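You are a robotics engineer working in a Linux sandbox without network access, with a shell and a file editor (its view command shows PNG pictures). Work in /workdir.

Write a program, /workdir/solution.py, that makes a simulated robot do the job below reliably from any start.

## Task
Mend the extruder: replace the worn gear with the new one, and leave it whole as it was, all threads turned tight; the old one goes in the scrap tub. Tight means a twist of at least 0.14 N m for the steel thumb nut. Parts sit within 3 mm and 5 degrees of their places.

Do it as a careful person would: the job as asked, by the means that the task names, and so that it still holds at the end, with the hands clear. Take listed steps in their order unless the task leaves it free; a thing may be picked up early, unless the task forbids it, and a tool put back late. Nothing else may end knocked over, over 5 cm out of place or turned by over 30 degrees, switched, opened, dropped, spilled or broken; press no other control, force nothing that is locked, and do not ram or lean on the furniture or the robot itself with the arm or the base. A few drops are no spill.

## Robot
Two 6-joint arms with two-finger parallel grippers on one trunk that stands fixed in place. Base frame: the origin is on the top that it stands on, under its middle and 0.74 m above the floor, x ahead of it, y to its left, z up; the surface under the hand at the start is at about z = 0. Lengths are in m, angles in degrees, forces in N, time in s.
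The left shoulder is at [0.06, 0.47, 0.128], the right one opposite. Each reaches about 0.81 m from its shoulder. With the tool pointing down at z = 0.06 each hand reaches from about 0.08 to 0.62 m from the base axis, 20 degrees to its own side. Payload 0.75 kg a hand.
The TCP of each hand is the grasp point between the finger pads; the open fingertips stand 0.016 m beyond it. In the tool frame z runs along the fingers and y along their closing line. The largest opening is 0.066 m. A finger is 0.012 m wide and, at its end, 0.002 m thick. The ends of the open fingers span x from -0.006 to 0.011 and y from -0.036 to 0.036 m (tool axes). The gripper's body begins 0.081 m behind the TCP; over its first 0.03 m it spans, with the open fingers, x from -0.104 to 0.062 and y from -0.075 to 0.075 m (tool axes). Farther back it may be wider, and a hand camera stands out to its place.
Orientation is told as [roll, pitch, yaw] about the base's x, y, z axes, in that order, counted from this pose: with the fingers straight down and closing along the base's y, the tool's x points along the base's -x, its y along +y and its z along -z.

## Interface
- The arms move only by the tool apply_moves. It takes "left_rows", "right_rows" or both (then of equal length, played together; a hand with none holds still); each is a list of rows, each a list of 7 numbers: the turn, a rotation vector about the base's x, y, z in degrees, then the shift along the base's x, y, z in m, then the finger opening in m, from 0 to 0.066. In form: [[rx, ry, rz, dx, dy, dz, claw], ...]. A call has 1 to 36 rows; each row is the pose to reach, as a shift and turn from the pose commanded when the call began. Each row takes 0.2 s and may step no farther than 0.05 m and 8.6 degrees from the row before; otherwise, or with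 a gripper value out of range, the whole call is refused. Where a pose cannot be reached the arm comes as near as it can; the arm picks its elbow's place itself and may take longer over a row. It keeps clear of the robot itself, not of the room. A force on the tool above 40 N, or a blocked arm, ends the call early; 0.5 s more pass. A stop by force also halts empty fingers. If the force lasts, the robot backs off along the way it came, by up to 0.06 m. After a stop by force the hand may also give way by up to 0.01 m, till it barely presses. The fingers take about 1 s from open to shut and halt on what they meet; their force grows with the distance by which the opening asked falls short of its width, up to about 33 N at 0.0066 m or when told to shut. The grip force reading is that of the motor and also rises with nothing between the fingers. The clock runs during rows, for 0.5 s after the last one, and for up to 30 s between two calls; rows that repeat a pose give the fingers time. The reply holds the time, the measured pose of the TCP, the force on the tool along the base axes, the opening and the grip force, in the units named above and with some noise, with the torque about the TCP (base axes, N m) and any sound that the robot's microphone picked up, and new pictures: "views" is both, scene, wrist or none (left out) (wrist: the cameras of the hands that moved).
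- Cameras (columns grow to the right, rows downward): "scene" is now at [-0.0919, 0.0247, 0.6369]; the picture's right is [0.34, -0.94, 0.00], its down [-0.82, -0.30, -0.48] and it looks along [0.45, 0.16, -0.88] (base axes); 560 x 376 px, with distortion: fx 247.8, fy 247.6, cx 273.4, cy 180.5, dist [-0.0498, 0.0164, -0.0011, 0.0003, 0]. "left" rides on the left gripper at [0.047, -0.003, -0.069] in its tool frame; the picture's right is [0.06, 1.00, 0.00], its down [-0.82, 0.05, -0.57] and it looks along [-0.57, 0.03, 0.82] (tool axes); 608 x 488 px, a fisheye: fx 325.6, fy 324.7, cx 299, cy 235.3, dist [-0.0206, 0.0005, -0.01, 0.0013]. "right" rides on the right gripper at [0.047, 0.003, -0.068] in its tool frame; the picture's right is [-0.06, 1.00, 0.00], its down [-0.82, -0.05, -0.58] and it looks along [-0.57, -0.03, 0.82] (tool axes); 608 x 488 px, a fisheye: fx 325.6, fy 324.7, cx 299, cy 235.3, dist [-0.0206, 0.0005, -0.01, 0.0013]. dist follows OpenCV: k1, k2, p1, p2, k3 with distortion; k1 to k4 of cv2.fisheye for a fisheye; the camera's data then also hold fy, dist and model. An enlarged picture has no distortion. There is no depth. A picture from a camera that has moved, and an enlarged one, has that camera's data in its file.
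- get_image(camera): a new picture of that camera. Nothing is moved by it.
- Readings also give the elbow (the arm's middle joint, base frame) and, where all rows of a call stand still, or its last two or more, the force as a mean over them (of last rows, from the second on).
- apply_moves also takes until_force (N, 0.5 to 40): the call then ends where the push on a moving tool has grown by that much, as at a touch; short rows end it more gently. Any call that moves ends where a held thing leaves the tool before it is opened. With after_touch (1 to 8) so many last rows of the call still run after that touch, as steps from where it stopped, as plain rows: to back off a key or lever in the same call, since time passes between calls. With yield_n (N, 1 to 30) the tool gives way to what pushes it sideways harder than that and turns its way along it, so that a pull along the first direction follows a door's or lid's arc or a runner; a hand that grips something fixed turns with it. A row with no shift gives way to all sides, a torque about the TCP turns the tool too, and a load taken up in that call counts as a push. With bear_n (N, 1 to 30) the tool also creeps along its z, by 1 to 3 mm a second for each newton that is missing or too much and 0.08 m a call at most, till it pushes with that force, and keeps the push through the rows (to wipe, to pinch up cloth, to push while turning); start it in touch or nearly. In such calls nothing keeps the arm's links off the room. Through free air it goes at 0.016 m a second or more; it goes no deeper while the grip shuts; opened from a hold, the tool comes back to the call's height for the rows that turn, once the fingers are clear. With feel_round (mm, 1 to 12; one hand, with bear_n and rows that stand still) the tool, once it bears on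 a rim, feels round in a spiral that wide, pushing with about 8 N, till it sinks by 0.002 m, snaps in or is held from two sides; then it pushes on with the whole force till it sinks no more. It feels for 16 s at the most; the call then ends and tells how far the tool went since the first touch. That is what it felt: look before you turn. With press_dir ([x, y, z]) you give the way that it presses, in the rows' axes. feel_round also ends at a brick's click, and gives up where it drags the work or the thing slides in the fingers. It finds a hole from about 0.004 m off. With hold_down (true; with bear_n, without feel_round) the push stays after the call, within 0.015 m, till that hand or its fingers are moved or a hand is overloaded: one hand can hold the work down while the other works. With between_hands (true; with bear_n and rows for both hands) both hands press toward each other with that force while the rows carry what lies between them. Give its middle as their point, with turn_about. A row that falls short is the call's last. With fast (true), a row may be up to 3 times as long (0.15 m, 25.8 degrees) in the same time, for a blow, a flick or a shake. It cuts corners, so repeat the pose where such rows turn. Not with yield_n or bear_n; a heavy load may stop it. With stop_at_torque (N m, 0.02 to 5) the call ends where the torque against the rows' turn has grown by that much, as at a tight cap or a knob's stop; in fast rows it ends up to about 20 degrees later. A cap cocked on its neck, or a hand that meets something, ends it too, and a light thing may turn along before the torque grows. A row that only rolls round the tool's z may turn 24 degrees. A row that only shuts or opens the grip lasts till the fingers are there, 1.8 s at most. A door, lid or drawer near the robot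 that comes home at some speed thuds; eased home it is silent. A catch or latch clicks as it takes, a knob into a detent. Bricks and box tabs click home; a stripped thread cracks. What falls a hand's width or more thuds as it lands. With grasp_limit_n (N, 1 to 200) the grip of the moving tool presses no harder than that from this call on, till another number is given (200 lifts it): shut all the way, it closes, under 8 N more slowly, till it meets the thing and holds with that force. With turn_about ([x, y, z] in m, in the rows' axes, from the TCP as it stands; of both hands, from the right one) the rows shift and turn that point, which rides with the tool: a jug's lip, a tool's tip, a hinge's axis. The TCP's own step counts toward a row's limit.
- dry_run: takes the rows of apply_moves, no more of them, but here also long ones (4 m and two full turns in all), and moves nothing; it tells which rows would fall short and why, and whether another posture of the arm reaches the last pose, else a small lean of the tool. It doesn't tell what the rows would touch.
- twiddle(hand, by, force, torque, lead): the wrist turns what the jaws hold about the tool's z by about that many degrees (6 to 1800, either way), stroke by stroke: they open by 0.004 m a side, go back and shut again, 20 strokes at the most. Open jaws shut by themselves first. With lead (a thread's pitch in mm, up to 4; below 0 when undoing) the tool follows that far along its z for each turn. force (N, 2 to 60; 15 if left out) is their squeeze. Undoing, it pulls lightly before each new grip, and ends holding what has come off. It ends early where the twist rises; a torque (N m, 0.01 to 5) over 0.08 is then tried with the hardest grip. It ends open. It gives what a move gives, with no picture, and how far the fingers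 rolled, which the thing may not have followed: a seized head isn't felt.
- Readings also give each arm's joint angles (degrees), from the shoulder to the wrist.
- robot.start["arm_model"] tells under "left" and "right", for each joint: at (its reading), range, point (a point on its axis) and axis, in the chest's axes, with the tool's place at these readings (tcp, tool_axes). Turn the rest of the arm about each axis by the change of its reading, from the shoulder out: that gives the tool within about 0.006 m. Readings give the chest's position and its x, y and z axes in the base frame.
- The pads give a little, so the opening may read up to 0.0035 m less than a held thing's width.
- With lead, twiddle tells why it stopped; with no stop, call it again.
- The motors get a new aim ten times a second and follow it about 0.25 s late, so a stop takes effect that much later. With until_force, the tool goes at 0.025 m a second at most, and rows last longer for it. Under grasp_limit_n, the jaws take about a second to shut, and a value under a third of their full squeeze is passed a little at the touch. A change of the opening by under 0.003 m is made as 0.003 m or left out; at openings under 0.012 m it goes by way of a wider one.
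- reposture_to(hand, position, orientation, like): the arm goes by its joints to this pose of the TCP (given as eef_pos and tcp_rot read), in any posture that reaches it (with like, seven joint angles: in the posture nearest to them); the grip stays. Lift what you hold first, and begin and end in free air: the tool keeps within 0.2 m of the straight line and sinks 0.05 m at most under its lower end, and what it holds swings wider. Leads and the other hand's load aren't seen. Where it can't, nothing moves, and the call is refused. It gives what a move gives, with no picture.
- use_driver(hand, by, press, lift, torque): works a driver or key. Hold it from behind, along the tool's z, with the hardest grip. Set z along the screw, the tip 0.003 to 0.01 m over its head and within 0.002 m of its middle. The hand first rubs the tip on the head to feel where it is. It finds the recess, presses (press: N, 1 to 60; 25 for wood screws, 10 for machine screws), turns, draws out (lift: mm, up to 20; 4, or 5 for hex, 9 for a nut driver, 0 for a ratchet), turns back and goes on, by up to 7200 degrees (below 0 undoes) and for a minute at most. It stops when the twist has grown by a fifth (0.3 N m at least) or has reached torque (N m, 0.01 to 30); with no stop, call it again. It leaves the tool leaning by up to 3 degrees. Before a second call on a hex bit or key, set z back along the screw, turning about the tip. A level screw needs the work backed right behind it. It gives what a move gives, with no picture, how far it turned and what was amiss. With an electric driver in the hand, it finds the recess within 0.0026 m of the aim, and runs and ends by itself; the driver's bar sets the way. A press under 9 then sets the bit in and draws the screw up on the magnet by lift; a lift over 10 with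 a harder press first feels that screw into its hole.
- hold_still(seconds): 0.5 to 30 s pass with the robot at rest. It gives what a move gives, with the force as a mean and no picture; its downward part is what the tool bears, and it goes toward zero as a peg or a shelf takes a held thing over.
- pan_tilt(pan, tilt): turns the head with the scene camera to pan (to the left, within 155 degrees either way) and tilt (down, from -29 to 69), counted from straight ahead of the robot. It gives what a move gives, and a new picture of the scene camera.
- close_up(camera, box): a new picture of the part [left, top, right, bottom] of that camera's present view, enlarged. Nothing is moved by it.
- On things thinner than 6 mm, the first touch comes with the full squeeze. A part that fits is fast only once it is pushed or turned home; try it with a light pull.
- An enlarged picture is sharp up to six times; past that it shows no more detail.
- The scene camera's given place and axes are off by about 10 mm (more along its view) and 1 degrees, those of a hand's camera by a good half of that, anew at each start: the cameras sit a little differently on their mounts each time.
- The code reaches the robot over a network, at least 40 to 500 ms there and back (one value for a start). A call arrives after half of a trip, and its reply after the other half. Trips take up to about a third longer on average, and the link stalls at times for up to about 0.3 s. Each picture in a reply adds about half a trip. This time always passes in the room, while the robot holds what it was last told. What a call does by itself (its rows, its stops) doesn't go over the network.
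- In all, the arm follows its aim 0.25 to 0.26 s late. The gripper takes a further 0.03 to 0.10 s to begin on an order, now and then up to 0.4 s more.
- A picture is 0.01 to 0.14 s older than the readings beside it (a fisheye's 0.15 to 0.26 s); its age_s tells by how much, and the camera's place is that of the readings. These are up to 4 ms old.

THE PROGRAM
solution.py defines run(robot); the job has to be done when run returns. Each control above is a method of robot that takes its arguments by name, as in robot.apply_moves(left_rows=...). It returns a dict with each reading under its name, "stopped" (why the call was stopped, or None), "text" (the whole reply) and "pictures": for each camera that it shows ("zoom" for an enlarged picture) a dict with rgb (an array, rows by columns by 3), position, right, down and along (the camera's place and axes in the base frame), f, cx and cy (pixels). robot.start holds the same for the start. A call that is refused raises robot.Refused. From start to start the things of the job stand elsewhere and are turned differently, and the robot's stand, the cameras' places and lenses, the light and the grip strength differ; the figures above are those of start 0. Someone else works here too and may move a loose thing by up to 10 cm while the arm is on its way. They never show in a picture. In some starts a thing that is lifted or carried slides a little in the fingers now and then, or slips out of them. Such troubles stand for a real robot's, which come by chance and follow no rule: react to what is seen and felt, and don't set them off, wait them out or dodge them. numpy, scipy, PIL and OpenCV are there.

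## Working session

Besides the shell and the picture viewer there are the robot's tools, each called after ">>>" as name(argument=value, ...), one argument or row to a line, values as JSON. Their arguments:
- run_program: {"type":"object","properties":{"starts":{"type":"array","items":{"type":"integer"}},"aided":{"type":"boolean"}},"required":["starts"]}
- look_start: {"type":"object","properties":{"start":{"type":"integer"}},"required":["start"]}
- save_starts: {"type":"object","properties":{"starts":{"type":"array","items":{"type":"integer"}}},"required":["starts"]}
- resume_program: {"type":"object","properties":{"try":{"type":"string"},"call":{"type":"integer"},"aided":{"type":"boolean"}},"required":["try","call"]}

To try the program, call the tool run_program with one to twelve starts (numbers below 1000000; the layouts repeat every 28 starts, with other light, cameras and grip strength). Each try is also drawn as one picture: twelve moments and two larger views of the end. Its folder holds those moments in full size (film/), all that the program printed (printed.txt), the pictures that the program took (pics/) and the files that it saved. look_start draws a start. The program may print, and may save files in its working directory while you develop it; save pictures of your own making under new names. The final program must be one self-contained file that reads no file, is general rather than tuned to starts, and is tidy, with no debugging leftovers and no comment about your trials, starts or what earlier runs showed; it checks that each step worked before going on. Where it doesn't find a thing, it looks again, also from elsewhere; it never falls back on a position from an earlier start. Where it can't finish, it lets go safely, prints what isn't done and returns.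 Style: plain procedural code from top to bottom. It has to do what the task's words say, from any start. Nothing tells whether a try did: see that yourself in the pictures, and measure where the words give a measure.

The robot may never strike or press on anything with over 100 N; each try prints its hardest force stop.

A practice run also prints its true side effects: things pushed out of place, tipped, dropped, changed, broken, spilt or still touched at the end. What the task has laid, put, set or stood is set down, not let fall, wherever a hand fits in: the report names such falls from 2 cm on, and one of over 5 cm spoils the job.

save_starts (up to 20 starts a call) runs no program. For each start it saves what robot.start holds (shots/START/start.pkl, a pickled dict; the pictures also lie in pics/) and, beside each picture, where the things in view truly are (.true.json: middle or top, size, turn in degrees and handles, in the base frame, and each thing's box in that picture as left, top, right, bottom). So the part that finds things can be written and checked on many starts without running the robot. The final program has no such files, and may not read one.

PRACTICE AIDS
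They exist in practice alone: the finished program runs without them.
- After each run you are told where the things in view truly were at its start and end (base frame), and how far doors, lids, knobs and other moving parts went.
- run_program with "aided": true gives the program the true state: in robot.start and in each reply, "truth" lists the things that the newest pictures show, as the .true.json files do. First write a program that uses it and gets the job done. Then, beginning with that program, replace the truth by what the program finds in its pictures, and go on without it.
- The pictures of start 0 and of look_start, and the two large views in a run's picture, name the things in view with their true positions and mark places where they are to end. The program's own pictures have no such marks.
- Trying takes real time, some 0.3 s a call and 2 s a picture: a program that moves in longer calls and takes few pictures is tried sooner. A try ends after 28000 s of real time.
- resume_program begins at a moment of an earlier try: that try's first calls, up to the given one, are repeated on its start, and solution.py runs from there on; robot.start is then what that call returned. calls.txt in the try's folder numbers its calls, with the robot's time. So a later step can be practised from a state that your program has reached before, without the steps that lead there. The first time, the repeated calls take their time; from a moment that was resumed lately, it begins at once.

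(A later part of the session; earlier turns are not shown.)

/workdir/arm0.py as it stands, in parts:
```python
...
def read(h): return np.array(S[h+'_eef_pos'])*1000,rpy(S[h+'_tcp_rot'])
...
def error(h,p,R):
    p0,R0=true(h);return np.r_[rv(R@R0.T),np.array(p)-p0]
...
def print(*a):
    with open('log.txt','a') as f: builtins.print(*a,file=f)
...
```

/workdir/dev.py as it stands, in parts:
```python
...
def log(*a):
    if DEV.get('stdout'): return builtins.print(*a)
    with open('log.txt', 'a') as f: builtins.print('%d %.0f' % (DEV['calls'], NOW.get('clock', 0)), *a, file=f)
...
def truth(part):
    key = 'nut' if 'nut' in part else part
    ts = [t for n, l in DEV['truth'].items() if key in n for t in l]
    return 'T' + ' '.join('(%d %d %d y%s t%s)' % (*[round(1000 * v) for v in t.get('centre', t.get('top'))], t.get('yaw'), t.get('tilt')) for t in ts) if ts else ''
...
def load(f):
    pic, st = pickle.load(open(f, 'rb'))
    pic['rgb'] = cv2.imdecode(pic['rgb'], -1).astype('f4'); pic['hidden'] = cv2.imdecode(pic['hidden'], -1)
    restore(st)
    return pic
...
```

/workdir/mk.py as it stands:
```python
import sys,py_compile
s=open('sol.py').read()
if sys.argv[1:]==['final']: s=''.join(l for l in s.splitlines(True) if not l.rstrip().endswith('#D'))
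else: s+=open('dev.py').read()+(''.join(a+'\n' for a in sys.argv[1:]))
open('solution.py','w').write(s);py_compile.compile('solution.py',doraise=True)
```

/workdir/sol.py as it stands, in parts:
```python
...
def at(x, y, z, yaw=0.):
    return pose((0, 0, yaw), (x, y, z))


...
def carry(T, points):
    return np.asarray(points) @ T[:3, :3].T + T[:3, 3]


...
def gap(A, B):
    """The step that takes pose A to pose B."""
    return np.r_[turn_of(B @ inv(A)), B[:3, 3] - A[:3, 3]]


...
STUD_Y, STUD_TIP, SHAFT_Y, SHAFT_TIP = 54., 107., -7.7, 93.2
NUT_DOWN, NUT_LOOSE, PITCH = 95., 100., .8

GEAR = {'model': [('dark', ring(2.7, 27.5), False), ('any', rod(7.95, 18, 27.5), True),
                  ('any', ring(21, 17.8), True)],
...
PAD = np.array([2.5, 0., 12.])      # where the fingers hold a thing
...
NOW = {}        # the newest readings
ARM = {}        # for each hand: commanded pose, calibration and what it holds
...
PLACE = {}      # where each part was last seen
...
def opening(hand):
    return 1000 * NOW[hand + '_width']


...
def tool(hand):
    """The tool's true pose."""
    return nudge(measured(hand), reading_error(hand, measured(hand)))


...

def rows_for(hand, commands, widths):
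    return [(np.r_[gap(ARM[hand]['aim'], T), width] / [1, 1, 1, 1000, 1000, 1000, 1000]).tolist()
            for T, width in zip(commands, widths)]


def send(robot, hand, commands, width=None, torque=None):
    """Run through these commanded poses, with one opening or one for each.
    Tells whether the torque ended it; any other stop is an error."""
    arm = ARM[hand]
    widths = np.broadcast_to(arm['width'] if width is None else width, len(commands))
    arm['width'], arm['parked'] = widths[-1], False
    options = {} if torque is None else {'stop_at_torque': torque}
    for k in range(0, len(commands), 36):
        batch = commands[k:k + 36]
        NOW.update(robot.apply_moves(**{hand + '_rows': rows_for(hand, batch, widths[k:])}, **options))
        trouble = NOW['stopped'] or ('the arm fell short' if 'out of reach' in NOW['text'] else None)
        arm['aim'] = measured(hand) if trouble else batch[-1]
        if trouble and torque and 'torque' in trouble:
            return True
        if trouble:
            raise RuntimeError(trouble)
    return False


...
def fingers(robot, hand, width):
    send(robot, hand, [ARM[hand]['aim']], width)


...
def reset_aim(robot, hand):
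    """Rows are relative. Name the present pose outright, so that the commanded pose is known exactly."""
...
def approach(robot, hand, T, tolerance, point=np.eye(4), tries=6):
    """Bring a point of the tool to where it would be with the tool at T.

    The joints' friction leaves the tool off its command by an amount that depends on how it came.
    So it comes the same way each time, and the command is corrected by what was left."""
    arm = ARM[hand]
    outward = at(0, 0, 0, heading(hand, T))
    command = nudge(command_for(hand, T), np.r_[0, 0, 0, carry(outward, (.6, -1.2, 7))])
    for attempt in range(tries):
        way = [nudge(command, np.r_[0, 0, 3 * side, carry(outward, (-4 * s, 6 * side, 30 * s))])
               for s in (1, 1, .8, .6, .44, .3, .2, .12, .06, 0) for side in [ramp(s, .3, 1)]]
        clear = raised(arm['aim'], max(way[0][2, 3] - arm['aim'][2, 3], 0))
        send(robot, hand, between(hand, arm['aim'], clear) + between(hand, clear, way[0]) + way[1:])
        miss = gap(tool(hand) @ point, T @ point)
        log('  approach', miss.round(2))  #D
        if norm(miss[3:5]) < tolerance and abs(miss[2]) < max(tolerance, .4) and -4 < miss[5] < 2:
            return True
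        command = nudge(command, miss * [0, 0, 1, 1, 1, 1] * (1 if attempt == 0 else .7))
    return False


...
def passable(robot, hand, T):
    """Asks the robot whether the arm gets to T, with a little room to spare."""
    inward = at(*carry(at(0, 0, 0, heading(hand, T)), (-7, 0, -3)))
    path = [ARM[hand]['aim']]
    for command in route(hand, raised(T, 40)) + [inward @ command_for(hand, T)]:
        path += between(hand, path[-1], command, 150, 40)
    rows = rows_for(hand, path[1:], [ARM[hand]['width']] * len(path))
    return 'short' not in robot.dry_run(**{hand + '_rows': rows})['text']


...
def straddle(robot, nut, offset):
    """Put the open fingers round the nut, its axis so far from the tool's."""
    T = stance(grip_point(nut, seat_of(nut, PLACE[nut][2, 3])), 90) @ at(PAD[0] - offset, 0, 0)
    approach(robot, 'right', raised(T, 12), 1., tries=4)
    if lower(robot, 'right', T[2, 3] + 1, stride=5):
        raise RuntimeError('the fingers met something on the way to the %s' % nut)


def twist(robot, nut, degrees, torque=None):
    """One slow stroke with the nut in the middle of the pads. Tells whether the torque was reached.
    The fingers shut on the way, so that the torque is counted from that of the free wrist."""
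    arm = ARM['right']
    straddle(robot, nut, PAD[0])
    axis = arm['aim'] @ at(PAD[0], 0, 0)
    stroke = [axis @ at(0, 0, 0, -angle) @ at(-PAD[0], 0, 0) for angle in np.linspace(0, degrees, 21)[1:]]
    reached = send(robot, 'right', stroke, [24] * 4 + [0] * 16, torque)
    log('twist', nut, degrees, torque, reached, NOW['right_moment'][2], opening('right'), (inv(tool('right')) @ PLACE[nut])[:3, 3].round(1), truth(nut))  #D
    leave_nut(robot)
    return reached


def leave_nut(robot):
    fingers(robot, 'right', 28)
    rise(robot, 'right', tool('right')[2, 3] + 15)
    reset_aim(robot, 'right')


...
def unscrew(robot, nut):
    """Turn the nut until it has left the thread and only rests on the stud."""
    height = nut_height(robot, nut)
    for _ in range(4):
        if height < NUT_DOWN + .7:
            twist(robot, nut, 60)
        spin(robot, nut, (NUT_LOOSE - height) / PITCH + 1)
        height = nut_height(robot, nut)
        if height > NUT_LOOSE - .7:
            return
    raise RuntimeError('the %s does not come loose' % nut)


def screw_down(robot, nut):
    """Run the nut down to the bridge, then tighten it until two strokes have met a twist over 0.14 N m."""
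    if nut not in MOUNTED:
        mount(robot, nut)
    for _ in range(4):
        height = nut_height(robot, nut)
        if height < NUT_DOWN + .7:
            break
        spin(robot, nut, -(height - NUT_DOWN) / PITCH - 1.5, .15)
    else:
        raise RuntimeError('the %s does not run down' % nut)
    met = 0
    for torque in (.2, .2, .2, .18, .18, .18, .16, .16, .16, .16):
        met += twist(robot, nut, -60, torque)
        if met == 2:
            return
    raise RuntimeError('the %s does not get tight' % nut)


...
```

>>> resume_program(
  try="026_start28",
  call=621,
  aided=true,
)

```text
start 28: the program ran to its end; ended at 1500 s after 113 calls; force stops 0; side effects: none; picture: runs/027_start28/film.png
truly, at the start (base frame, m): new gear middle [0.009, 0.126, 0.014], turned -104.0 degrees; gear bridge middle [0.095, -0.02, 0.09], turned -90.0 degrees; steel thumb nut middle [0.095, 0.034, 0.101], turned -90.0 degrees; steel thumb nut middle [0.095, -0.074, 0.101], turned -90.0 degrees; worn gear middle [0.095, -0.028, 0.062], turned -90.0 degrees; scrap tub top [0.095, 0.25, 0.004], turned -90.0 degrees; leaflet middle [0.265, -0.016, 0.142], turned -89.0 degrees; scrap tub middle [0.095, 0.25, 0.015], turned -90.0 degrees
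truly, at the end (base frame, m): new gear middle [0.095, -0.028, 0.062], turned -112.0 degrees; gear bridge middle [0.095, -0.019, 0.09], turned -90.0 degrees; steel thumb nut middle [0.04, -0.264, 0.006], turned 79.0 degrees; steel thumb nut middle [0.095, -0.074, 0.101], turned 104.0 degrees; worn gear middle [0.096, 0.247, 0.018], turned -90.0 degrees; scrap tub top [0.095, 0.25, 0.004], turned -90.0 degrees; leaflet middle [0.265, -0.016, 0.142], turned -89.0 degrees; gear holder middle [0.105, -0.21, 0.009], turned -90.0 degrees; scrap tub middle [0.095, 0.25, 0.015], turned -90.0 degrees
```

```bash
cd /workdir; grep -v -E "lower|approach" runs/027_start28/log.txt | sed 's/T(40 -264 6 y79.0 t0) //; s/(right hand).*//' | cut -c1-150
```

```text
476 939 bearings right 350 0.9 change [ 0.03 -0.11 -0.04 -0.    0.1   0.26]
483 1310 stroke 20 -0.17 16.6 [ 1.6 -0.1 19.6]  -74 101 y98.0 t0)
485 1314 stroke 20 -0.16 16.6 [ 1.2  0.1 17.8]  -74 101 y99.0 t0)
487 1318 stroke 20 -0.18 16.6 [ 1.1  0.3 17.5]  -74 101 y99.0 t0)
489 1322 stroke 20 -0.19 16.6 [ 0.8  0.3 17.2] -74 101 y100.0 t0)
499 1338 stroke 20 -0.18 16.6 [ 1.8  0.  19.5] -74 101 y100.0 t0)
501 1343 stroke 20 -0.14 16.6 [ 1.5  0.1 18.6] -74 101 y101.0 t0)
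503 1347 stroke 20 -0.1 16.6 [ 1.3  0.1 18.1] -74 101 y101.0 t0)
505 1350 stroke 20 -0.13 16.6 [ 0.9  0.2 17.3] -74 101 y102.0 t0)
515 1368 stroke 20 -0.13 16.6 [ 2.2  0.2 19.8] -74 101 y102.0 t0)
517 1372 stroke 20 -0.13 16.6 [ 1.6 -0.2 18.3] -74 101 y103.0 t0)
519 1376 stroke 20 -0.11 16.5 [ 1.1  0.1 17.8] -74 101 y103.0 t0)
521 1379 stroke 20 -0.21 16.5 [ 1.2  0.1 17.5] -74 101 y104.0 t0)
531 1396 stroke 20 -0.13 16.6 [ 1.   0.2 18.7] -74 101 y104.0 t0)
533 1400 stroke 20 -0.18 16.6 [ 0.5  0.2 18. ] -74 101 y105.0 t0)
535 1404 stroke 20 -0.12 16.6 [ 1.4  0.1 17.8] -74 101 y105.0 t0)
537 1408 stroke 20 -0.23 16.6 [ 0.7 -0.1 17.7] -74 101 y106.0 t0)
547 1425 stroke -20 0.09 16.6 [ 1.6  0.9 19.4] -74 101 y105.0 t0)
549 1429 stroke -20 0.11 16.6 [ 0.8  0.9 18.2] -74 101 y105.0 t0)
551 1433 stroke -20 0.11 16.6 [ 1.2  0.8 17.8] -74 101 y105.0 t0)
553 1436 stroke -20 0.16 16.6 [-0.3  0.8 17.5] -74 101 y105.0 t0)
563 1454 stroke -20 0.1 16.6 [ 1.9  0.8 19.7] -74 101 y105.0 t0)
565 1458 stroke -20 0.12 16.6 [ 1.7  0.7 18.8] -74 101 y105.0 t0)
567 1462 stroke -20 0.07 16.6 [ 1.7  0.8 18.1] -74 101 y104.0 t0)
569 1466 stroke -20 0.09 16.6 [ 0.8  0.9 17.9] -74 101 y104.0 t0)
579 1483 stroke -20 0.09 16.6 [ 1.7  0.9 19.6] -74 101 y104.0 t0)
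581 1486 stroke -20 0.15 16.6 [ 1.4  0.7 18.8] -74 101 y104.0 t0)
583 1490 stroke -20 0.16 16.6 [ 1.5  0.7 17.9] -74 101 y104.0 t0)
585 1494 stroke -20 0.08 16.6 [ 1.   0.7 17.4] -74 101 y104.0 t0)
589 1500 END real 294
```

```bash
cd /workdir
python3 - <<'EOF'
s=open('sol.py').read()
def rep(a,b,n=1):
    global s
    assert s.count(a)==n,(s.count(a),a)
    s=s.replace(a,b)
a=s.index('def twist(robot'); b=s.index('def leave_nut')
s=s[:a]+'''def twist(robot, nut, degrees):
    """One slow stroke with the nut in the middle of the pads. Gives the twist that is left at its end."""
    straddle(robot, nut, PAD[0])
    fingers(robot, 'right', 0)
    axis = ARM['right']['aim'] @ at(PAD[0], 0, 0)
    send(robot, 'right', [axis @ at(0, 0, -2 * s, -degrees * s) @ at(-PAD[0], 0, 0)
                          for s in np.linspace(0, 1, 15)])
    torque = abs(NOW['right_moment'][2])
    log('twist', nut, degrees, torque, opening('right'), (inv(tool('right')) @ PLACE[nut])[:3, 3].round(1), truth(nut))  #D
    leave_nut(robot)
    return torque


'''+s[b:]
a=s.index('def rows_for'); b=s.index("        trouble = NOW['stopped'] or")
s=s[:a]+'''def rows_for(hand, commands):
    arm = ARM[hand]
    return [(np.r_[gap(arm['aim'], T), arm['width']] / [1, 1, 1, 1000, 1000, 1000, 1000]).tolist()
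            for T in commands]


def send(robot, hand, commands, width=None, torque=None):
    """Run through these commanded poses. Tells whether the torque ended it; any other stop is an error."""
    arm = ARM[hand]
    arm['width'] = arm['width'] if width is None else width
    arm['parked'] = False
    options = {} if torque is None else {'stop_at_torque': torque}
    for k in range(0, len(commands), 36):
        batch = commands[k:k + 36]
        NOW.update(robot.apply_moves(**{hand + '_rows': rows_for(hand, batch)}, **options))
'''+s[b:]
rep('''    rows = rows_for(hand, path[1:], [ARM[hand]['width']] * len(path))
    return 'short' not in robot.dry_run(**{hand + '_rows': rows})['text']''','''    return 'short' not in robot.dry_run(**{hand + '_rows': rows_for(hand, path[1:])})['text']''')
rep('''    met = 0
    for torque in (.2, .2, .2, .18, .18, .18, .16, .16, .16, .16):
        met += twist(robot, nut, -60, torque)
        if met == 2:
            return
''','''    firm = 0
    for _ in range(14):
        firm += twist(robot, nut, -70) >= TIGHT
        if firm == 4:
            return
''')
rep("until two strokes have met a twist over 0.14 N m.","until four strokes have ended at the full twist.")
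rep("NUT_DOWN, NUT_LOOSE, PITCH = 95., 100., .8\n","NUT_DOWN, NUT_LOOSE, PITCH = 95., 100., .8\nTIGHT = .14     # N m\n")
rep("carry(outward, (.6, -1.2, 7))","carry(outward, (.2, -1.2, 2.5))")
rep("            twist(robot, nut, 60)","            twist(robot, nut, 70)")
open('sol.py','w').write(s)
EOF
python3 mk.py; cat > sm.py <<'EOF'
"""summary of runs: python3 sm.py 028"""
import sys,glob,re
for d in sorted(glob.glob('runs/%s_*'%sys.argv[1])):
    L=open(d+'/log.txt').read().split('\n')
    print('==',d, L[-2][:40])
    g=[l.split()[-1] for l in L if ' gripped ' in l]
    print('  grip',g[:1],'thread',[l.split(' T(')[0].split()[-2] for l in L if ' thread ' in l and 'True' in l],'seat',[l.split(' T(')[0].split()[-1] for l in L if ' seat ' in l],'put',[l.split(' T(')[0].split()[-1] for l in L if ' put ' in l])
    print('  twist',' '.join(l.split()[6] for l in L if ' twist ' in l),'| stops',sum('torque grew' in l for l in L),'| maxF',max([float(l.split(',')[-1][:-1]) for l in L if '  lower' in l]+[0]))
    n=0
    for l in L:
        if 'TROUBLE' in l or 'CRASH' in l or ('TEXT' in l and 'torque grew' not in l):
            n+=1
            if n<=int((sys.argv+[6])[2]): print('  ',l[:190])
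    if n: print('  ',n,'notes')
EOF
```

```text
(no output)
```

>>> run_program(
  starts=[35,41,32,39,34,45],
  aided=true,
)

```text
start 35: the program ran to its end; ended at 1213 s after 651 calls; force stops 0; side effects: none; picture: runs/028_start35/film.png
truly, at the start (base frame, m): new gear middle [0.027, -0.296, 0.014], turned 119.0 degrees; gear bridge middle [0.095, -0.02, 0.09], turned -90.0 degrees; steel thumb nut middle [0.095, 0.034, 0.101], turned -90.0 degrees; steel thumb nut middle [0.095, -0.074, 0.101], turned -90.0 degrees; worn gear middle [0.095, -0.028, 0.062], turned -90.0 degrees; scrap tub top [0.095, 0.25, 0.004], turned -90.0 degrees
truly, at the end (base frame, m): new gear middle [0.095, -0.028, 0.062], turned 109.0 degrees; gear bearing middle [0.095, -0.028, 0.08], turned -80.0 degrees; gear bridge middle [0.096, -0.019, 0.09], turned -90.0 degrees; steel thumb nut middle [0.095, 0.034, 0.101], turned 90.0 degrees; steel thumb nut middle [0.095, -0.074, 0.101], turned -169.0 degrees; worn gear middle [0.098, 0.248, 0.018], turned -90.0 degrees; scrap tub top [0.095, 0.25, 0.004], turned -90.0 degrees; scrap tub middle [0.095, 0.25, 0.015], turned -90.0 degrees; gear holder middle [0.105, -0.21, 0.009], turned -90.0 degrees; leaflet middle [0.255, -0.026, 0.142], turned -94.0 degrees
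The gear is replaced and both nuts are tight.

start 41: the program ran to its end; ended at 728 s after 1240 calls; force stops 0; side effects: none; picture: runs/028_start41/film.png
truly, at the start (base frame, m): new gear middle [0.186, -0.373, 0.014], turned 22.0 degrees; gear bridge middle [0.095, -0.12, 0.09], turned -90.0 degrees; steel thumb nut middle [0.095, -0.066, 0.101], turned -90.0 degrees; steel thumb nut middle [0.095, -0.174, 0.101], turned -90.0 degrees; worn gear middle [0.095, -0.128, 0.062], turned -90.0 degrees; scrap tub top [0.095, 0.15, 0.004], turned -90.0 degrees; leaflet middle [0.243, -0.105, 0.142], turned -88.0 degrees; gear holder middle [0.105, -0.31, 0.009], turned -90.0 degrees
truly, at the end (base frame, m): new gear middle [0.095, -0.127, 0.062], turned -79.0 degrees; gear bearing middle [-0.045, -0.36, 0.004], turned -62.0 degrees; gear bridge middle [-0.011, -0.148, 0.005], turned -91.0 degrees; steel thumb nut middle [-0.021, -0.255, 0.006], turned 143.0 degrees; steel thumb nut middle [0.028, -0.253, 0.006], turned 125.0 degrees; worn gear middle [0.089, 0.151, 0.018], turned -91.0 degrees; scrap tub top [0.095, 0.15, 0.004], turned -90.0 degrees; leaflet middle [0.243, -0.105, 0.142], turned -88.0 degrees; gear holder middle [0.105, -0.31, 0.009], turned -90.0 degrees; scrap tub middle [0.095, 0.15, 0.015], turned -90.0 degrees
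Stopped: no hand gets there. Not done: mount the bearing, mount the bridge, screw down the right nut, screw down the left nut.

start 32: the program ran to its end; ended at 1434 s after 800 calls; force stops 0; side effects: none; picture: runs/028_start32/film.png
truly, at the start (base frame, m): new gear middle [0.076, -0.327, 0.014], turned 41.0 degrees; gear bridge middle [0.095, -0.02, 0.09], turned -90.0 degrees; steel thumb nut middle [0.095, 0.034, 0.101], turned -90.0 degrees; steel thumb nut middle [0.095, -0.074, 0.101], turned -90.0 degrees; worn gear middle [0.095, -0.028, 0.062], turned -90.0 degrees; scrap tub top [0.095, 0.25, 0.004], turned -90.0 degrees; leaflet middle [0.265, -0.05, 0.142], turned -92.0 degrees; gear holder middle [0.105, -0.21, 0.009], turned -90.0 degrees
truly, at the end (base frame, m): new gear middle [0.095, -0.028, 0.062], turned 48.0 degrees; gear bearing middle [0.095, -0.028, 0.08], turned 10.0 degrees; gear bridge middle [0.096, -0.02, 0.09], turned -90.0 degrees; steel thumb nut middle [0.095, 0.034, 0.101], turned -3.0 degrees; steel thumb nut middle [0.095, -0.074, 0.101], turned -137.0 degrees; worn gear middle [0.093, 0.251, 0.018], turned -92.0 degrees; scrap tub top [0.095, 0.25, 0.004], turned -90.0 degrees; scrap tub middle [0.095, 0.25, 0.015], turned -90.0 degrees; gear holder middle [0.105, -0.21, 0.009], turned -90.0 degrees; leaflet middle [0.265, -0.05, 0.142], turned -92.0 degrees
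The gear is replaced and both nuts are tight.

start 39: the program ran to its end; ended at 1293 s after 787 calls; force stops 0; side effects: none; picture: runs/028_start39/film.png
truly, at the start (base frame, m): new gear middle [0.02, -0.279, 0.019], turned -113.0 degrees; gear bridge middle [0.095, -0.12, 0.09], turned -90.0 degrees; steel thumb nut middle [0.095, -0.066, 0.101], turned -90.0 degrees; steel thumb nut middle [0.095, -0.174, 0.101], turned -90.0 degrees; worn gear middle [0.095, -0.128, 0.062], turned -90.0 degrees; scrap tub top [0.095, 0.15, 0.004], turned -90.0 degrees; leaflet middle [0.264, -0.142, 0.142], turned -90.0 degrees; gear holder middle [-0.007, -0.271, 0.009], turned -99.0 degrees
truly, at the end (base frame, m): new gear middle [0.095, -0.128, 0.062], turned -119.0 degrees; gear bridge middle [0.095, -0.12, 0.09], turned -90.0 degrees; steel thumb nut middle [-0.026, -0.141, 0.006], turned 149.0 degrees; steel thumb nut middle [0.095, -0.174, 0.101], turned 34.0 degrees; worn gear middle [0.093, 0.149, 0.018], turned -88.0 degrees; scrap tub top [0.095, 0.15, 0.004], turned -90.0 degrees; leaflet middle [0.264, -0.142, 0.142], turned -90.0 degrees; scrap tub middle [0.095, 0.15, 0.015], turned -90.0 degrees; gear holder middle [-0.007, -0.271, 0.009], turned -99.0 degrees
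Stopped: the right nut does not run down. Not done: screw down the right nut, screw down the left nut.

start 34: the program ran to its end; ended at 1271 s after 656 calls; force stops 0; side effects: none; picture: runs/028_start34/film.png
truly, at the start (base frame, m): new gear middle [0.012, -0.198, 0.014], turned 32.0 degrees; gear bridge middle [0.095, -0.07, 0.09], turned -90.0 degrees; steel thumb nut middle [0.095, -0.016, 0.101], turned -90.0 degrees; steel thumb nut middle [0.095, -0.124, 0.101], turned -90.0 degrees; worn gear middle [0.095, -0.078, 0.062], turned -90.0 degrees; scrap tub top [0.123, 0.075, 0.004], turned -95.0 degrees; leaflet middle [0.264, -0.07, 0.142], turned -90.0 degrees; gear holder middle [0.105, -0.26, 0.009], turned -90.0 degrees; scrap tub middle [0.123, 0.075, 0.015], turned -95.0 degrees
truly, at the end (base frame, m): new gear middle [0.095, -0.078, 0.062], turned 22.0 degrees; gear bridge middle [0.095, -0.069, 0.09], turned -90.0 degrees; steel thumb nut middle [0.095, -0.016, 0.101], turned 93.0 degrees; steel thumb nut middle [0.095, -0.124, 0.101], turned 85.0 degrees; worn gear middle [0.122, 0.075, 0.018], turned -90.0 degrees; scrap tub top [0.123, 0.075, 0.004], turned -95.0 degrees; gear holder middle [0.105, -0.26, 0.009], turned -90.0 degrees; leaflet middle [0.264, -0.07, 0.142], turned -90.0 degrees; scrap tub middle [0.123, 0.075, 0.015], turned -95.0 degrees
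The gear is replaced and both nuts are tight.

start 45: the program ran to its end; ended at 466 s after 248 calls; force stops 0; side effects: ex worn is still touched; picture: runs/028_start45/film.png
truly, at the start (base frame, m): new gear middle [0.17, -0.364, 0.014], turned -137.0 degrees; gear bridge middle [0.095, -0.12, 0.09], turned -90.0 degrees; steel thumb nut middle [0.095, -0.066, 0.101], turned -90.0 degrees; steel thumb nut middle [0.095, -0.174, 0.101], turned -90.0 degrees; worn gear middle [0.095, -0.128, 0.062], turned -90.0 degrees; scrap tub top [0.095, 0.15, 0.004], turned -90.0 degrees; leaflet middle [0.252, -0.087, 0.142], turned -94.0 degrees; gear holder middle [0.105, -0.31, 0.009], turned -90.0 degrees
truly, at the end (base frame, m): new gear middle [0.17, -0.364, 0.014], turned -137.0 degrees; gear bearing middle [-0.027, -0.303, 0.004], turned -60.0 degrees; gear bridge middle [-0.013, -0.15, 0.005], turned -90.0 degrees; steel thumb nut middle [-0.013, -0.254, 0.006], turned -179.0 degrees; steel thumb nut middle [0.035, -0.255, 0.006], turned 142.0 degrees; worn gear middle [0.144, -0.307, 0.317], turned -93.0 degrees; scrap tub top [0.095, 0.15, 0.004], turned -90.0 degrees; gear holder middle [0.105, -0.31, 0.009], turned -90.0 degrees; leaflet middle [0.252, -0.087, 0.142], turned -94.0 degrees; scrap tub middle [0.095, 0.15, 0.015], turned -90.0 degrees
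Stopped: no hand gets there. Not done: scrap the worn gear, mount the new gear, mount the bearing, mount the bridge, screw down the right nut, screw down the left nut.
```

```bash
cd /workdir; python3 sm.py 028
```

```text
== runs/028_start32 800 1434 END real 936
  grip ['33.5'] thread ['0', '0', '0', '0', '0'] seat ['0.6', '0.6', '0.0', '-0.1', '-0.3'] put ['1.7', '-2.9', '0.3', '-0.7', '1.3']
  twist 0.06 0.01 0.06 0.09 0.09 0.06 0.08 0.11 0.1 0.06 0.09 0.18 0.15 0.1 0.15 0.21 0.1 0.12 0.11 0.12 0.13 0.14 0.16 0.18 0.18 | stops 2 | maxF 17.8
   119 265   TEXT ['stopped in row 10 (right hand): the held thing left the tool; the commanded pose is now the measured one']
   119 268 TROUBLE unscrew left nut stopped in row 10 (right hand): the held thing left the tool; the commanded pose is now the measured one T(95 34 106 y-124.0 t12) (-29 -150 6 y-88.0 t0)
   136 292   TEXT ['stopped in row 14 (right hand): the held thing left the tool; the commanded pose is now the measured one']
   136 296 TROUBLE unscrew left nut stopped in row 14 (right hand): the held thing left the tool; the commanded pose is now the measured one T(95 34 106 y148.0 t0) (-29 -150 6 y-88.0 t0)
   4 notes
== runs/028_start34 656 1271 END real 865
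  grip ['32.8'] thread ['0', '0', '0', '0', '0'] seat ['0.2', '0.9', '0.2', '-0.6', '0.4'] put ['-0.2', '2.4', '1.3', '1.2', '-0.7']
  twist 0.02 0.05 0.16 0.17 0.23 0.15 0.16 0.15 0.14 0.13 0.13 0.14 | stops 1 | maxF 19.0
   308 587 TROUBLE mount bearing the bearing is not where it was T(-45 -206 4 y-10.0 t0)
   570 1100   TEXT ["right hand out of reach, approached as far as the arm can: row 13 (row 13: the arm would meet the robot's body; short by 0.0 m and 11.0 degrees)"]
   570 1104 TROUBLE screw_down left nut the arm fell short T(95 -16 102 y76.0 t0) (95 -124 101 y85.0 t0)
   588 1142   TEXT ["right hand out of reach, approached as far as the arm can: row 4 (row 4: the arm would meet the robot's body; short by 0.0 m and 8.0 degrees)"]
   588 1145 TROUBLE screw_down left nut the arm fell short T(95 -16 101 y146.0 t0) (95 -124 101 y85.0 t0)
   5 notes
== runs/028_start35 651 1213 END real 813
  grip ['24.0'] thread ['0', '0', '0', '0', '0'] seat ['0.9', '0.3', '0.2', '1.3', '-1.0'] put ['1.0', '-0.2', '0.2', '0.3', '3.7']
  twist 0.01 0.06 0.17 0.18 0.18 0.09 0.16 0.08 0.08 0.17 0.14 0.14 0.15 | stops 2 | maxF 19.1
== runs/028_start39 787 1293 END real 848
  grip ['23.0'] thread ['0', '0', '0', '0'] seat ['9.2', '-0.2', '0.6', '1.9', '-5.6'] put ['2.4', '0.3', '1.0', '0.4', '-2.4']
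  twist 0.07 | stops 22 | maxF 18.9
   466 780   TEXT ['stopped in row 12 (right hand): the held thing left the tool; the commanded pose is now the measured one']
   466 785 TROUBLE screw_down right nut stopped in row 12 (right hand): the held thing left the tool; the commanded pose is now the measured one T(-26 -141 6 y149.0 t0) (95 -174 101 y45.0 t0)
   479 804   TEXT ['stopped in row 12 (right hand): the held thing left the tool; the commanded pose is now the measured one']
   479 809 TROUBLE screw_down right nut stopped in row 12 (right hand): the held thing left the tool; the commanded pose is now the measured one T(-26 -141 6 y149.0 t0) (95 -174 101 y43.0 t0)
   504 846   TEXT ['stopped in row 13 (right hand): the held thing left the tool; the commanded pose is now the measured one']
   504 852 TROUBLE screw_down right nut stopped in row 13 (right hand): the held thing left the tool; the commanded pose is now the measured one T(-26 -141 6 y149.0 t0) (95 -174 101 y38.0 t0)
   12 notes
== runs/028_start41 1240 608 END real 618
  grip ['24.2'] thread ['0'] seat ['1.0'] put ['3.0', '0.6', '0.2', '1.8', '-0.3']
  twist 0.13 0.02 | stops 0 | maxF 18.4
   273 489   TEXT ["right hand out of reach, approached as far as the arm can: row 2 (row 2: the arm would meet the robot's body; short by 0.003 m and 0.0 degrees)"]
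   273 490 TROUBLE mount new gear the arm fell short T(186 -373 14 y22.0 t0)
   391 597 TROUBLE mount bearing the bearing is not where it was T(-45 -360 4 y-62.0 t0)
   520 608 TROUBLE mount bearing no hand gets there T(-45 -360 4 y-62.0 t0)
   640 608 TROUBLE mount bearing no hand gets there T(-45 -360 4 y-62.0 t0)
   760 608 TROUBLE mount bearing no hand gets there T(-45 -360 4 y-62.0 t0)
   10 notes
== runs/028_start45 248 466 END real 324
  grip ['24.6'] thread [] seat [] put ['0.6', '0.3', '-0.0', '-0.9']
  twist 0.0 0.02 | stops 0 | maxF 21.9
   229 447 TROUBLE scrap worn gear no hand gets there T(95 -129 121 y-91.0 t1)
   232 450 TROUBLE scrap worn gear no hand gets there T(95 -129 140 y-91.0 t1)
   234 452 TROUBLE scrap worn gear no hand gets there T(95 -129 141 y-91.0 t1)
   236 453 TROUBLE scrap worn gear no hand gets there T(95 -129 141 y-91.0 t1)
   238 455 TROUBLE scrap worn gear no hand gets there T(95 -129 141 y-91.0 t1)
   240 457 TROUBLE scrap worn gear no hand gets there T(96 -128 142 y-91.0 t1)
   8 notes
```

```bash
cd /workdir && echo 32; awk '$1>=100 && $1<=160' runs/028_start32/log.txt | grep -E "stroke|look|TROUBLE" | sed 's/(-29 -150.*//' | cut -c1-110; grep -E "twist|True T.*101" runs/028_start32/log.txt | awk '$1>400' | cut -c1-140; echo 39; awk '$1>=425 && $1<=505' runs/028_start39/log.txt | grep -v -E "lower|approach|  fit" | sed 's/T(-26 -141 6 y149.0 t0)//; s/(right hand).*//' | cut -c1-110
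```

```text
32
103 205   stroke [-1.  -1.   0.4] 16.7 0.0 False T(95 34 102 y-84.0 t0) 
105 213   stroke [-1.2 -1.5 -0.4] 16.7 -0.05 False T(95 34 102 y-146.0 t0) 
107 221   stroke [-0.4  0.1 -0.3] 16.299999999999997 -0.03 False T(95 34 103 y154.0 t0) 
109 229   stroke [-1. -1. -1.] 16.7 -0.03 False T(95 34 104 y94.0 t0) 
111 237   stroke [-0.5  0.1 -0.5] 16.7 0.0 False T(95 34 104 y23.0 t0) 
113 245   stroke [ 0.   0.3 -0.9] 16.7 0.01 False T(95 34 105 y-42.0 t0) 
115 253   stroke [-0.5  0.4 -1.5] 16.7 -0.04 False T(95 34 105 y-112.0 t0) 
117 261   stroke [-1.2 -1.  -1.7] 16.7 -0.01 False T(95 34 106 y-177.0 t2) 
119 268 TROUBLE unscrew left nut stopped in row 10 (right hand): the held thing left the tool; the commanded p
126 277 look left nut (101.1 38.0 99.9 y0.5 t0.3) T(95 34 106 y169.0 t0) 
136 296 TROUBLE unscrew left nut stopped in row 14 (right hand): the held thing left the tool; the commanded p
143 307 look left nut (101.1 37.8 100.1 y0.5 t0.4) T(95 34 106 y152.0 t0) 
150 322   stroke [-0.7 -0.9  1.4] 16.7 0.0 False T(95 34 106 y92.0 t2) 
152 330   stroke [-0.3 -0.7  1.7] 16.7 0.03 False T(95 34 106 y30.0 t1) 
159 342 look left nut (101.2 37.4 100.2 y0.5 t0.4) T(95 34 106 y30.0 t0) 
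486 855   stroke [-2.3 -1.4  0.9] 16.7 -0.13 True T(41 -254 6 y31.0 t0) (95 -74 101 y-127.0 t0)
500 878 twist right nut -70 0.06 16.7 [ 4.9 -0.4 18.5] T(41 -254 6 y31.0 t0) (95 -74 101 y-128.0 t0)
511 897 twist right nut -70 0.09 16.7 [ 4.  -0.3 16.8] T(41 -254 6 y31.0 t0) (95 -74 101 y-129.0 t0)
520 913 twist right nut -70 0.09 16.7 [ 2.3 -0.3 19.4] T(41 -254 6 y31.0 t0) (95 -74 101 y-129.0 t0)
530 930 twist right nut -70 0.06 16.7 [ 2.  -0.4 18.5] T(41 -254 6 y31.0 t0) (95 -74 101 y-130.0 t0)
540 946 twist right nut -70 0.08 16.7 [ 0.9 -0.5 18. ] T(41 -254 6 y31.0 t0) (95 -74 101 y-131.0 t0)
549 962 twist right nut -70 0.11 16.7 [ 2.8 -0.3 19.2] T(41 -254 6 y31.0 t0) (95 -74 101 y-132.0 t0)
559 978 twist right nut -70 0.1 16.7 [ 3.  -0.4 17.8] T(41 -254 6 y31.0 t0) (95 -74 101 y-132.0 t0)
568 994 twist right nut -70 0.06 16.7 [ 2.2 -0.4 19.5] T(41 -254 6 y31.0 t0) (95 -74 101 y-133.0 t0)
578 1010 twist right nut -70 0.09 16.7 [ 2.7 -0.4 18.5] T(41 -254 6 y31.0 t0) (95 -74 101 y-134.0 t0)
589 1030 twist right nut -70 0.18 16.7 [ 4.7 -0.2 17.7] T(41 -254 6 y31.0 t0) (95 -74 101 y-135.0 t0)
598 1046 twist right nut -70 0.15 16.7 [ 2.7 -0.3 19.8] T(41 -254 6 y31.0 t0) (95 -74 101 y-135.0 t0)
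607 1062 twist right nut -70 0.1 16.7 [ 3.5 -0.4 18.9] T(41 -254 6 y31.0 t0) (95 -74 101 y-136.0 t0)
616 1078 twist right nut -70 0.15 16.7 [ 3.1 -0.5 18.8] T(41 -254 6 y31.0 t0) (95 -74 101 y-137.0 t0)
625 1093 twist right nut -70 0.21 16.7 [ 2.6 -0.4 19.1] T(41 -254 6 y31.0 t0) (95 -74 101 y-137.0 t0)
659 1152 thread left nut 0 True T(95 35 110 y33.0 t0) (95 -74 101 y-137.0 t0)
695 1242   stroke [-6.7  4.9  1.6] 14.1 0.04 True T(95 34 101 y4.0 t0) (95 -74 101 y-137.0 t0)
710 1268 twist left nut -70 0.1 16.7 [ 3.7 -0.8 16.5] T(95 34 101 y3.0 t0) (95 -74 101 y-137.0 t0)
720 1286 twist left nut -70 0.12 16.7 [ 1.7 -0.7 17.8] T(95 34 101 y2.0 t0) (95 -74 101 y-137.0 t0)
731 1308 twist left nut -70 0.11 16.7 [ 4.6 -0.7 19.2] T(95 34 101 y1.0 t0) (95 -74 101 y-137.0 t0)
741 1327 twist left nut -70 0.12 16.7 [ 3.5 -0.5 18.5] T(95 34 101 y1.0 t0) (95 -74 101 y-137.0 t0)
752 1347 twist left nut -70 0.13 16.7 [ 2.6 -0.6 17.8] T(95 34 101 y0.0 t0) (95 -74 101 y-137.0 t0)
763 1366 twist left nut -70 0.14 16.7 [ 3.5 -0.6 18.1] T(95 34 101 y-1.0 t0) (95 -74 101 y-137.0 t0)
773 1385 twist left nut -70 0.16 16.7 [ 4.9 -0.7 17.8] T(95 34 101 y-2.0 t0) (95 -74 101 y-137.0 t0)
784 1404 twist left nut -70 0.18 16.7 [ 1.5 -0.5 19. ] T(95 34 101 y-3.0 t0) (95 -74 101 y-137.0 t0)
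794 1424 twist left nut -70 0.18 16.7 [ 2.9 -0.4 17.9] T(95 34 101 y-3.0 t0) (95 -74 101 y-137.0 t0)
39
427 688   stroke [ 0.7 -1.7  0.6] 16.7 0.11 False  (95 -174 105 y131.0 t0)
429 697   stroke [ 0.  -0.4  0.8] 16.7 0.09 False  (95 -174 104 y-163.0 t0)
431 707   stroke [-0.5  0.   1.1] 16.5 -0.04 False  (95 -174 104 y-102.0 t0)
433 716   stroke [-0.7  0.2  0.9] 16.9 -0.02 False  (95 -174 103 y-40.0 t0)
435 724   stroke [-0.5  0.5  0.7] 16.7 0.02 False  (95 -174 102 y21.0 t0)
437 732   stroke [-0.3 -0.4  0.3] 16.7 -0.04 False  (95 -174 102 y83.0 t0)
439 740   stroke [-0.4 -0.4  0.5] 16.7 0.07 False  (95 -174 101 y152.0 t0)
441 744   TEXT ['stopped in row 10 
441 747   stroke [-0.8 -2.4  0.7] 16.7 -0.1 True  (95 -174 101 y47.0 t0)
447 752 bearings right 364 0.91 change [ 0.16 -0.06  0.04 -0.27  0.36 -0.09]
447 752 look right nut (92.2 -178.5 96.1 y-19.1 t0.3)  (95 -174 101 y47.0 t0)
454 762   TEXT ['stopped in row 10 
454 766   stroke [-2.7 -9.1  0.7] 10.6 -0.03 True  (95 -174 101 y49.0 t0)
460 771 bearings right 352 0.88 change [ 0.21  0.01  0.02  0.17 -0.24  0.06]
460 771 look right nut (92.2 -178.6 96.2 y-19.1 t0.5)  (95 -174 101 y49.0 t0)
466 780   TEXT ['stopped in row 12 
466 785 TROUBLE screw_down right nut stopped in row 12 
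470 790 ==== STAGE screw_down right nut real 563
473 796 bearings right 364 0.91 change [ 0.22 -0.01  0.01  0.13 -0.28 -0.03]
473 796 look right nut (92.2 -178.6 96.2 y-19.1 t0.5)  (95 -174 101 y45.0 t0)
479 804   TEXT ['stopped in row 12 
479 809 TROUBLE screw_down right nut stopped in row 12 
483 814 ==== STAGE screw_down right nut real 576
486 820 bearings right 355 0.89 change [0.35 0.09 0.   0.02 0.23 0.1 ]
486 820 look right nut (92.2 -178.6 96.1 y-19.1 t0.5)  (95 -174 101 y43.0 t0)
492 828   TEXT ['stopped in row 9 
492 832   stroke [-0.5 -7.4  1.3] 14.3 -0.04 True  (95 -174 101 y40.0 t0)
498 838 bearings right 365 0.91 change [ 0.19 -0.05 -0.11 -0.11  0.08 -0.21]
498 838 look right nut (92.2 -178.6 96.1 y-19.1 t0.5)  (95 -174 101 y40.0 t0)
504 846   TEXT ['stopped in row 13 
504 852 TROUBLE screw_down right nut stopped in row 13 
```

```bash
cd /workdir
grep -E "choose|look bearing|search bearing" runs/028_start41/log.txt | cut -c1-130 | tail -12; grep -E "choose" runs/028_start45/log.txt | tail -1;  grep -E "look bearing|search bearing" runs/028_start34/log.txt | cut -c1-130 | tail -6; python3 - <<'EOF'
import pickle
st=pickle.load(open('shots/0/start.pkl','rb'))
print([j['range'] for j in st['arm_model']['right']['joints']] if 'joints' in st['arm_model']['right'] else st['arm_model']['right'].keys())
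EOF
python3 mk.py 'def main(robot):
    begin(robot)
    def ok(T):
        path=[ARM["right"]["aim"]]
        for c in route("right",raised(T,40))+[T]: path+=between("right",path[-1],c,150,40)
        t=robot.dry_run(right_rows=rows_for("right",path[1:]))["text"]
        return "." if "short" not in t else ("B" if "body" in t else "x")
    for r in (115,130,145,160,175):
        log(r," ".join("%d:"%h+"".join(ok(stance(carry(at(60,-470,7,h),(r,0,0)),h,l)) for l in (0,-6,-12,-17,-22,-30,-40)) for h in (20,50,90,115,135,150)))
    for r in (145,175):
        log("roll",r," ".join("%d:"%h+"".join(ok(stance(carry(at(60,-470,7,h),(r,0,0)),h+ro,0)) for ro in range(-150,151,30)) for h in (50,90,135)))
    for r in (65,80,100):
        log("mast",r," ".join("%d:"%a+"".join(ok(stance(carry(at(0,0,7,a),(r,0,0)),90+ro,0)) for ro in range(-150,151,30)) for a in (-45,-90,-135)))
    T=stance((-45,-360,7),134,0); path=[ARM["right"]["aim"]]
    for c in route("right",raised(T,40))+[T]: path+=between("right",path[-1],c,150,40)
    log(len(path),robot.dry_run(right_rows=rows_for("right",path[1:]))["text"])
'
```

```text
182 357 choose right (101.1 -121.7 94.5 y90.0 t0.0) roll 7 room 14.8
186 364 look bearing (101.1 -124.3 76.9 y0.5 t0.0) T(95 -128 80 y-90.0 t0)
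188 367 look bearing (101.1 -124.5 77.2 y0.5 t0.1) T(95 -128 80 y-90.0 t0)
196 378 choose right (-26.5 -294.9 17.5 y120.0 t0.5) roll 4 room 14.9
210 399 look bearing (-25.7 -297.1 1.8 y30.2 t0.2) T(-40 -303 4 y-61.0 t0)
211 399 choose right (101.1 -126.3 86.3 y90.0 t22.0) roll 9 room 14.8
226 428 choose right (96.0 150.4 42.8 y90.1 t21.9) roll 4 room 24.4
259 460 choose right (194.8 -369.9 38.1 y110.0 t17.0) roll 94 room 14.2
335 497 choose right (179.2 -360.5 42.6 y-170.0 t6.0) roll 151 room 7.9
383 582 choose right (-27.0 -294.9 20.3 y120.0 t0.0) roll 4 room 17.7
391 597 look bearing None T(-45 -360 4 y-62.0 t0)
400 608 search bearing (-37.0 -357.5 0.4 y-0.1 t0.2) (-37.0 -357.7 0.0 y-0.1 t0.2) T(-45 -360 4 y-62.0 t0)
216 421 choose right (97.5 -123.6 86.3 y90.0 t22.0) roll 8 room 15.0
211 429 look bearing (22.6 -136.2 1.1 y89.1 t0.3) T(13 -137 4 y-1.0 t0)
308 587 look bearing None T(-45 -206 4 y-10.0 t0)
317 599 search bearing (-37.1 -203.4 0.9 y-0.0 t0.2) (-37.0 -203.7 -0.0 y-0.0 t0.2) T(-45 -206 4 y-10.0 t0)
326 620 look bearing (-35.4 -205.5 0.9 y-0.0 t0.2) T(-45 -206 4 y-10.0 t0)
328 623 look bearing (-35.4 -205.7 1.0 y0.0 t0.4) T(-45 -206 4 y-10.0 t0)
357 671 look bearing (105.2 -77.4 77.2 y-19.7 t0.5) T(95 -78 80 y-30.0 t0)
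dict_keys(['at', 'range', 'point', 'axis', 'slides', 'tcp', 'tool_axes'])
```

>>> run_program(
  starts=[41],
  aided=true,
)

```text
start 41: the program ran to its end; ended at 65 s after 386 calls; force stops 0; side effects: none; picture: runs/029_start41/film.png
truly, at the start (base frame, m): new gear middle [0.186, -0.373, 0.014], turned 22.0 degrees; gear bridge middle [0.095, -0.12, 0.09], turned -90.0 degrees; steel thumb nut middle [0.095, -0.066, 0.101], turned -90.0 degrees; steel thumb nut middle [0.095, -0.174, 0.101], turned -90.0 degrees; worn gear middle [0.095, -0.128, 0.062], turned -90.0 degrees; scrap tub top [0.095, 0.15, 0.004], turned -90.0 degrees; leaflet middle [0.243, -0.105, 0.142], turned -88.0 degrees; gear holder middle [0.105, -0.31, 0.009], turned -90.0 degrees
truly, at the end (base frame, m): new gear middle [0.186, -0.373, 0.014], turned 22.0 degrees; gear bridge middle [0.095, -0.12, 0.09], turned -90.0 degrees; steel thumb nut middle [0.095, -0.066, 0.101], turned -90.0 degrees; steel thumb nut middle [0.095, -0.174, 0.101], turned -90.0 degrees; worn gear middle [0.095, -0.128, 0.062], turned -90.0 degrees; scrap tub top [0.095, 0.15, 0.004], turned -90.0 degrees; leaflet middle [0.243, -0.105, 0.142], turned -88.0 degrees; gear holder middle [0.105, -0.31, 0.009], turned -90.0 degrees; scrap tub middle [0.095, 0.15, 0.015], turned -90.0 degrees
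```

```bash
cd /workdir; tail -13 runs/029_start41/log.txt | cut -c1-600
```

```text
10 12 search new gear (194.8 -369.3 -0.9 y0.4 t0.2) (194.3 -368.7 0.0 y0.4 t0.2) T(186 -373 14 y22.0 t0)
52 12 115 20:BBBBBBB 50:BBBBBBB 90:BBBBBBB 115:BBBBB.. 135:BBBBBBB 150:BBBBBBB
94 12 130 20:B...... 50:B...... 90:B...... 115:....... 135:BBBBBBB 150:BBBBBBB
136 12 145 20:....... 50:....... 90:....... 115:....... 135:BBBBBB. 150:BBBBBBB
178 12 160 20:....... 50:....... 90:....... 115:....... 135:BBBB... 150:BBBBBBB
220 12 175 20:....... 50:....... 90:....... 115:....... 135:B...... 150:BBBBBBB
253 12 roll 145 50:xBBBB.BBBBB 90:BBBBB.BBBBB 135:BBBBBBBBBBx
286 12 roll 175 50:xBBB...BBB. 90:.B......... 135:BBBB.BBBBBx
319 12 mast 65 -45:BBBBBBBBBBB -90:BBBBBBBBBBB -135:BBBBBBBBBBB
352 12 mast 80 -45:.BBBBBBBBBB -90:.BBBBBBBBB. -135:BBBBBBBBBBB
385 12 mast 100 -45:...BB.BB.BB -90:.BBB.BBBBB. -135:BBBBBBBBBBB
386 12 10 right hand would fall short: row 8, 9 (row 8: the arm would meet the robot's body; short by 0.011 m and 0.0 degrees; no clear posture reaches the last pose from here; it does with the tool turned by [-15.0, 0.0, 0.0] degrees about the base axes)
386 12 END real 77
```

```bash
cd /workdir && for s in 32 34 35 39 41; do echo $s; grep -E "in hand" runs/028_start$s/log.txt | cut -d'(' -f1 | cut -c1-90; done; awk '$1>=405 && $1<=422' runs/028_start39/log.txt | sed 's/T(-26 -141 6 y149.0 t0)//' | grep -v "  fit" | cut -c1-110; grep -E "extruder \(" runs/028_start39/log.txt; for s in 32 34 35 39 41; do grep -E "look .* nut" runs/028_start$s/log.txt | head -1 | cut -c1-70; done
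```

```text
32
314 573 in hand new gear [-0.17 -1.5  -0.94  1.56 -0.06  0.77] 
362 640 in hand bearing [ 0.5   0.01 -0.08 -0.07  0.5  -0.07] 
402 696 in hand bridge [ 0.53 -0.18 -0.06  0.49  0.01  0.17] 
445 757 in hand right nut [-0.53 -0.01 -0.23  0.8  -0.34  0.5 ] 
651 1138 in hand left nut [-0.4   0.46  0.03  0.8  -0.29  0.76] 
34
272 532 in hand new gear [ 0.16  0.21 -0.82  1.01 -0.04  0.01] 
339 645 in hand bearing [ 0.31  0.28  0.33  0.48 -0.21 -0.03] 
378 710 in hand bridge [ 0.11 -0.05 -0.23  1.81  0.01  0.08] 
423 788 in hand right nut [-0.66 -1.13 -0.43  0.54 -0.51  0.65] 
534 1022 in hand left nut [-0.52 -0.1   0.24  0.99 -0.1   0.71] 
35
275 509 in hand new gear [-0.24 -0.31  0.57 -0.23 -0.35  0.39] 
324 586 in hand bearing [ 0.35 -0.13 -0.06  1.16 -0.07 -0.22] 
365 650 in hand bridge [ 0.31 -0.32 -0.29 -0.72 -0.23  0.17] 
408 714 in hand right nut [-0.19 -0.45  0.22  0.68 -0.2   0.2 ] 
531 960 in hand left nut [-0.6   0.05 -0.55 -0.42 -0.16 -0.09] 
39
267 464 in hand new gear [-0.15 -1.06 -1.21  0.63 -0.76  0.28] 
317 530 in hand bearing [ 0.15  0.2  -0.21 -1.17 -0.11  0.59] 
355 584 in hand bridge [ 0.3  -0.07  0.14 -0.1   0.03  0.14] 
396 642 in hand right nut [ 0.9  -1.51  0.12  1.21 -0.22  0.59] 
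41
356 547 in hand new gear [ 0.49  1.67  4.13 -1.72  0.73  0.72] 
405 659   lower [  92.1 -178.   103.1] [1.3 1.2 0.6] [-0.8, 0.0, 4.3]
405 659 thread right nut 0 True  (95 -174 108 y71.0 t1)
406 660   lower [  91.7 -178.4  100.9] [1.7 1.5 1.1] [-0.2, -1.8, 6.6]
407 661   lower [  91.7 -178.4  100.9] [ 1.7  1.5 -0.4] [-1.5, -1.1, 11.8]
408 662   lower [  91.7 -178.1  100.4] [ 1.7  1.3 -1.4] [-2.4, -2.2, 13.1]
409 663   lower [  91.7 -177.9   99.3] [ 1.7  1.2 -1.8] [-2.0, 0.9, 13.7]
410 664   lower [  91.7 -177.8   98.9] [ 1.7  1.1 -2.9] [-1.6, -2.3, 14.5]
411 665   lower [  91.6 -176.8   97.6] [ 1.8  0.2 -3.1] [-2.4, -2.9, 15.7]
412 666   lower [  91.6 -176.5   96.7] [ 1.8 -0.1 -3.7] [-2.5, -1.6, 14.9]
413 667   lower [  91.4 -176.3   95.6] [ 2.  -0.3 -4.1] [-1.4, -0.3, 14.9]
414 668   lower [  91.3 -176.1   94.4] [ 2.1 -0.5 -4.4] [-1.7, -1.9, 16.5]
414 668 seat right nut -5.6  (95 -174 106 y73.0 t0)
418 672 bearings right 367 0.9 change [ 0.16  0.15  0.18  0.    0.02 -0.27]
418 672 look right nut (92.1 -178.3 100.5 y-19.1 t0.2)  (95 -174 106 y73.0 t0)
421 675 bearings right 352 0.89 change [ 0.25 -0.04 -0.06  0.02 -0.14 -0.18]
421 675 look right nut (92.2 -178.4 100.6 y-19.1 t0.2)  (95 -174 106 y73.0 t0)
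422 678   approach [ 0.61 -0.17 -0.34  0.17  0.77 -2.37]
7 12 extruder (91.2 -124.2 -3.6 y0.9 t0.8) 300 0.85
16 27 look right nut (102.0 -69.9 95.2 y0.5 t0.0) T(95 34 101 y-90.0 t
16 28 look right nut (104.6 -123.4 95.0 y-0.8 t0.1) T(95 -16 101 y-90.
16 29 look right nut (100.3 -87.4 95.5 y-0.6 t0.0) T(95 34 101 y-90.0 
16 24 look right nut (92.0 -178.7 95.9 y0.9 t0.1) T(95 -66 101 y-90.0 
16 26 look right nut (101.5 -170.6 95.4 y0.5 t0.3) T(95 -66 101 y-90.0
```

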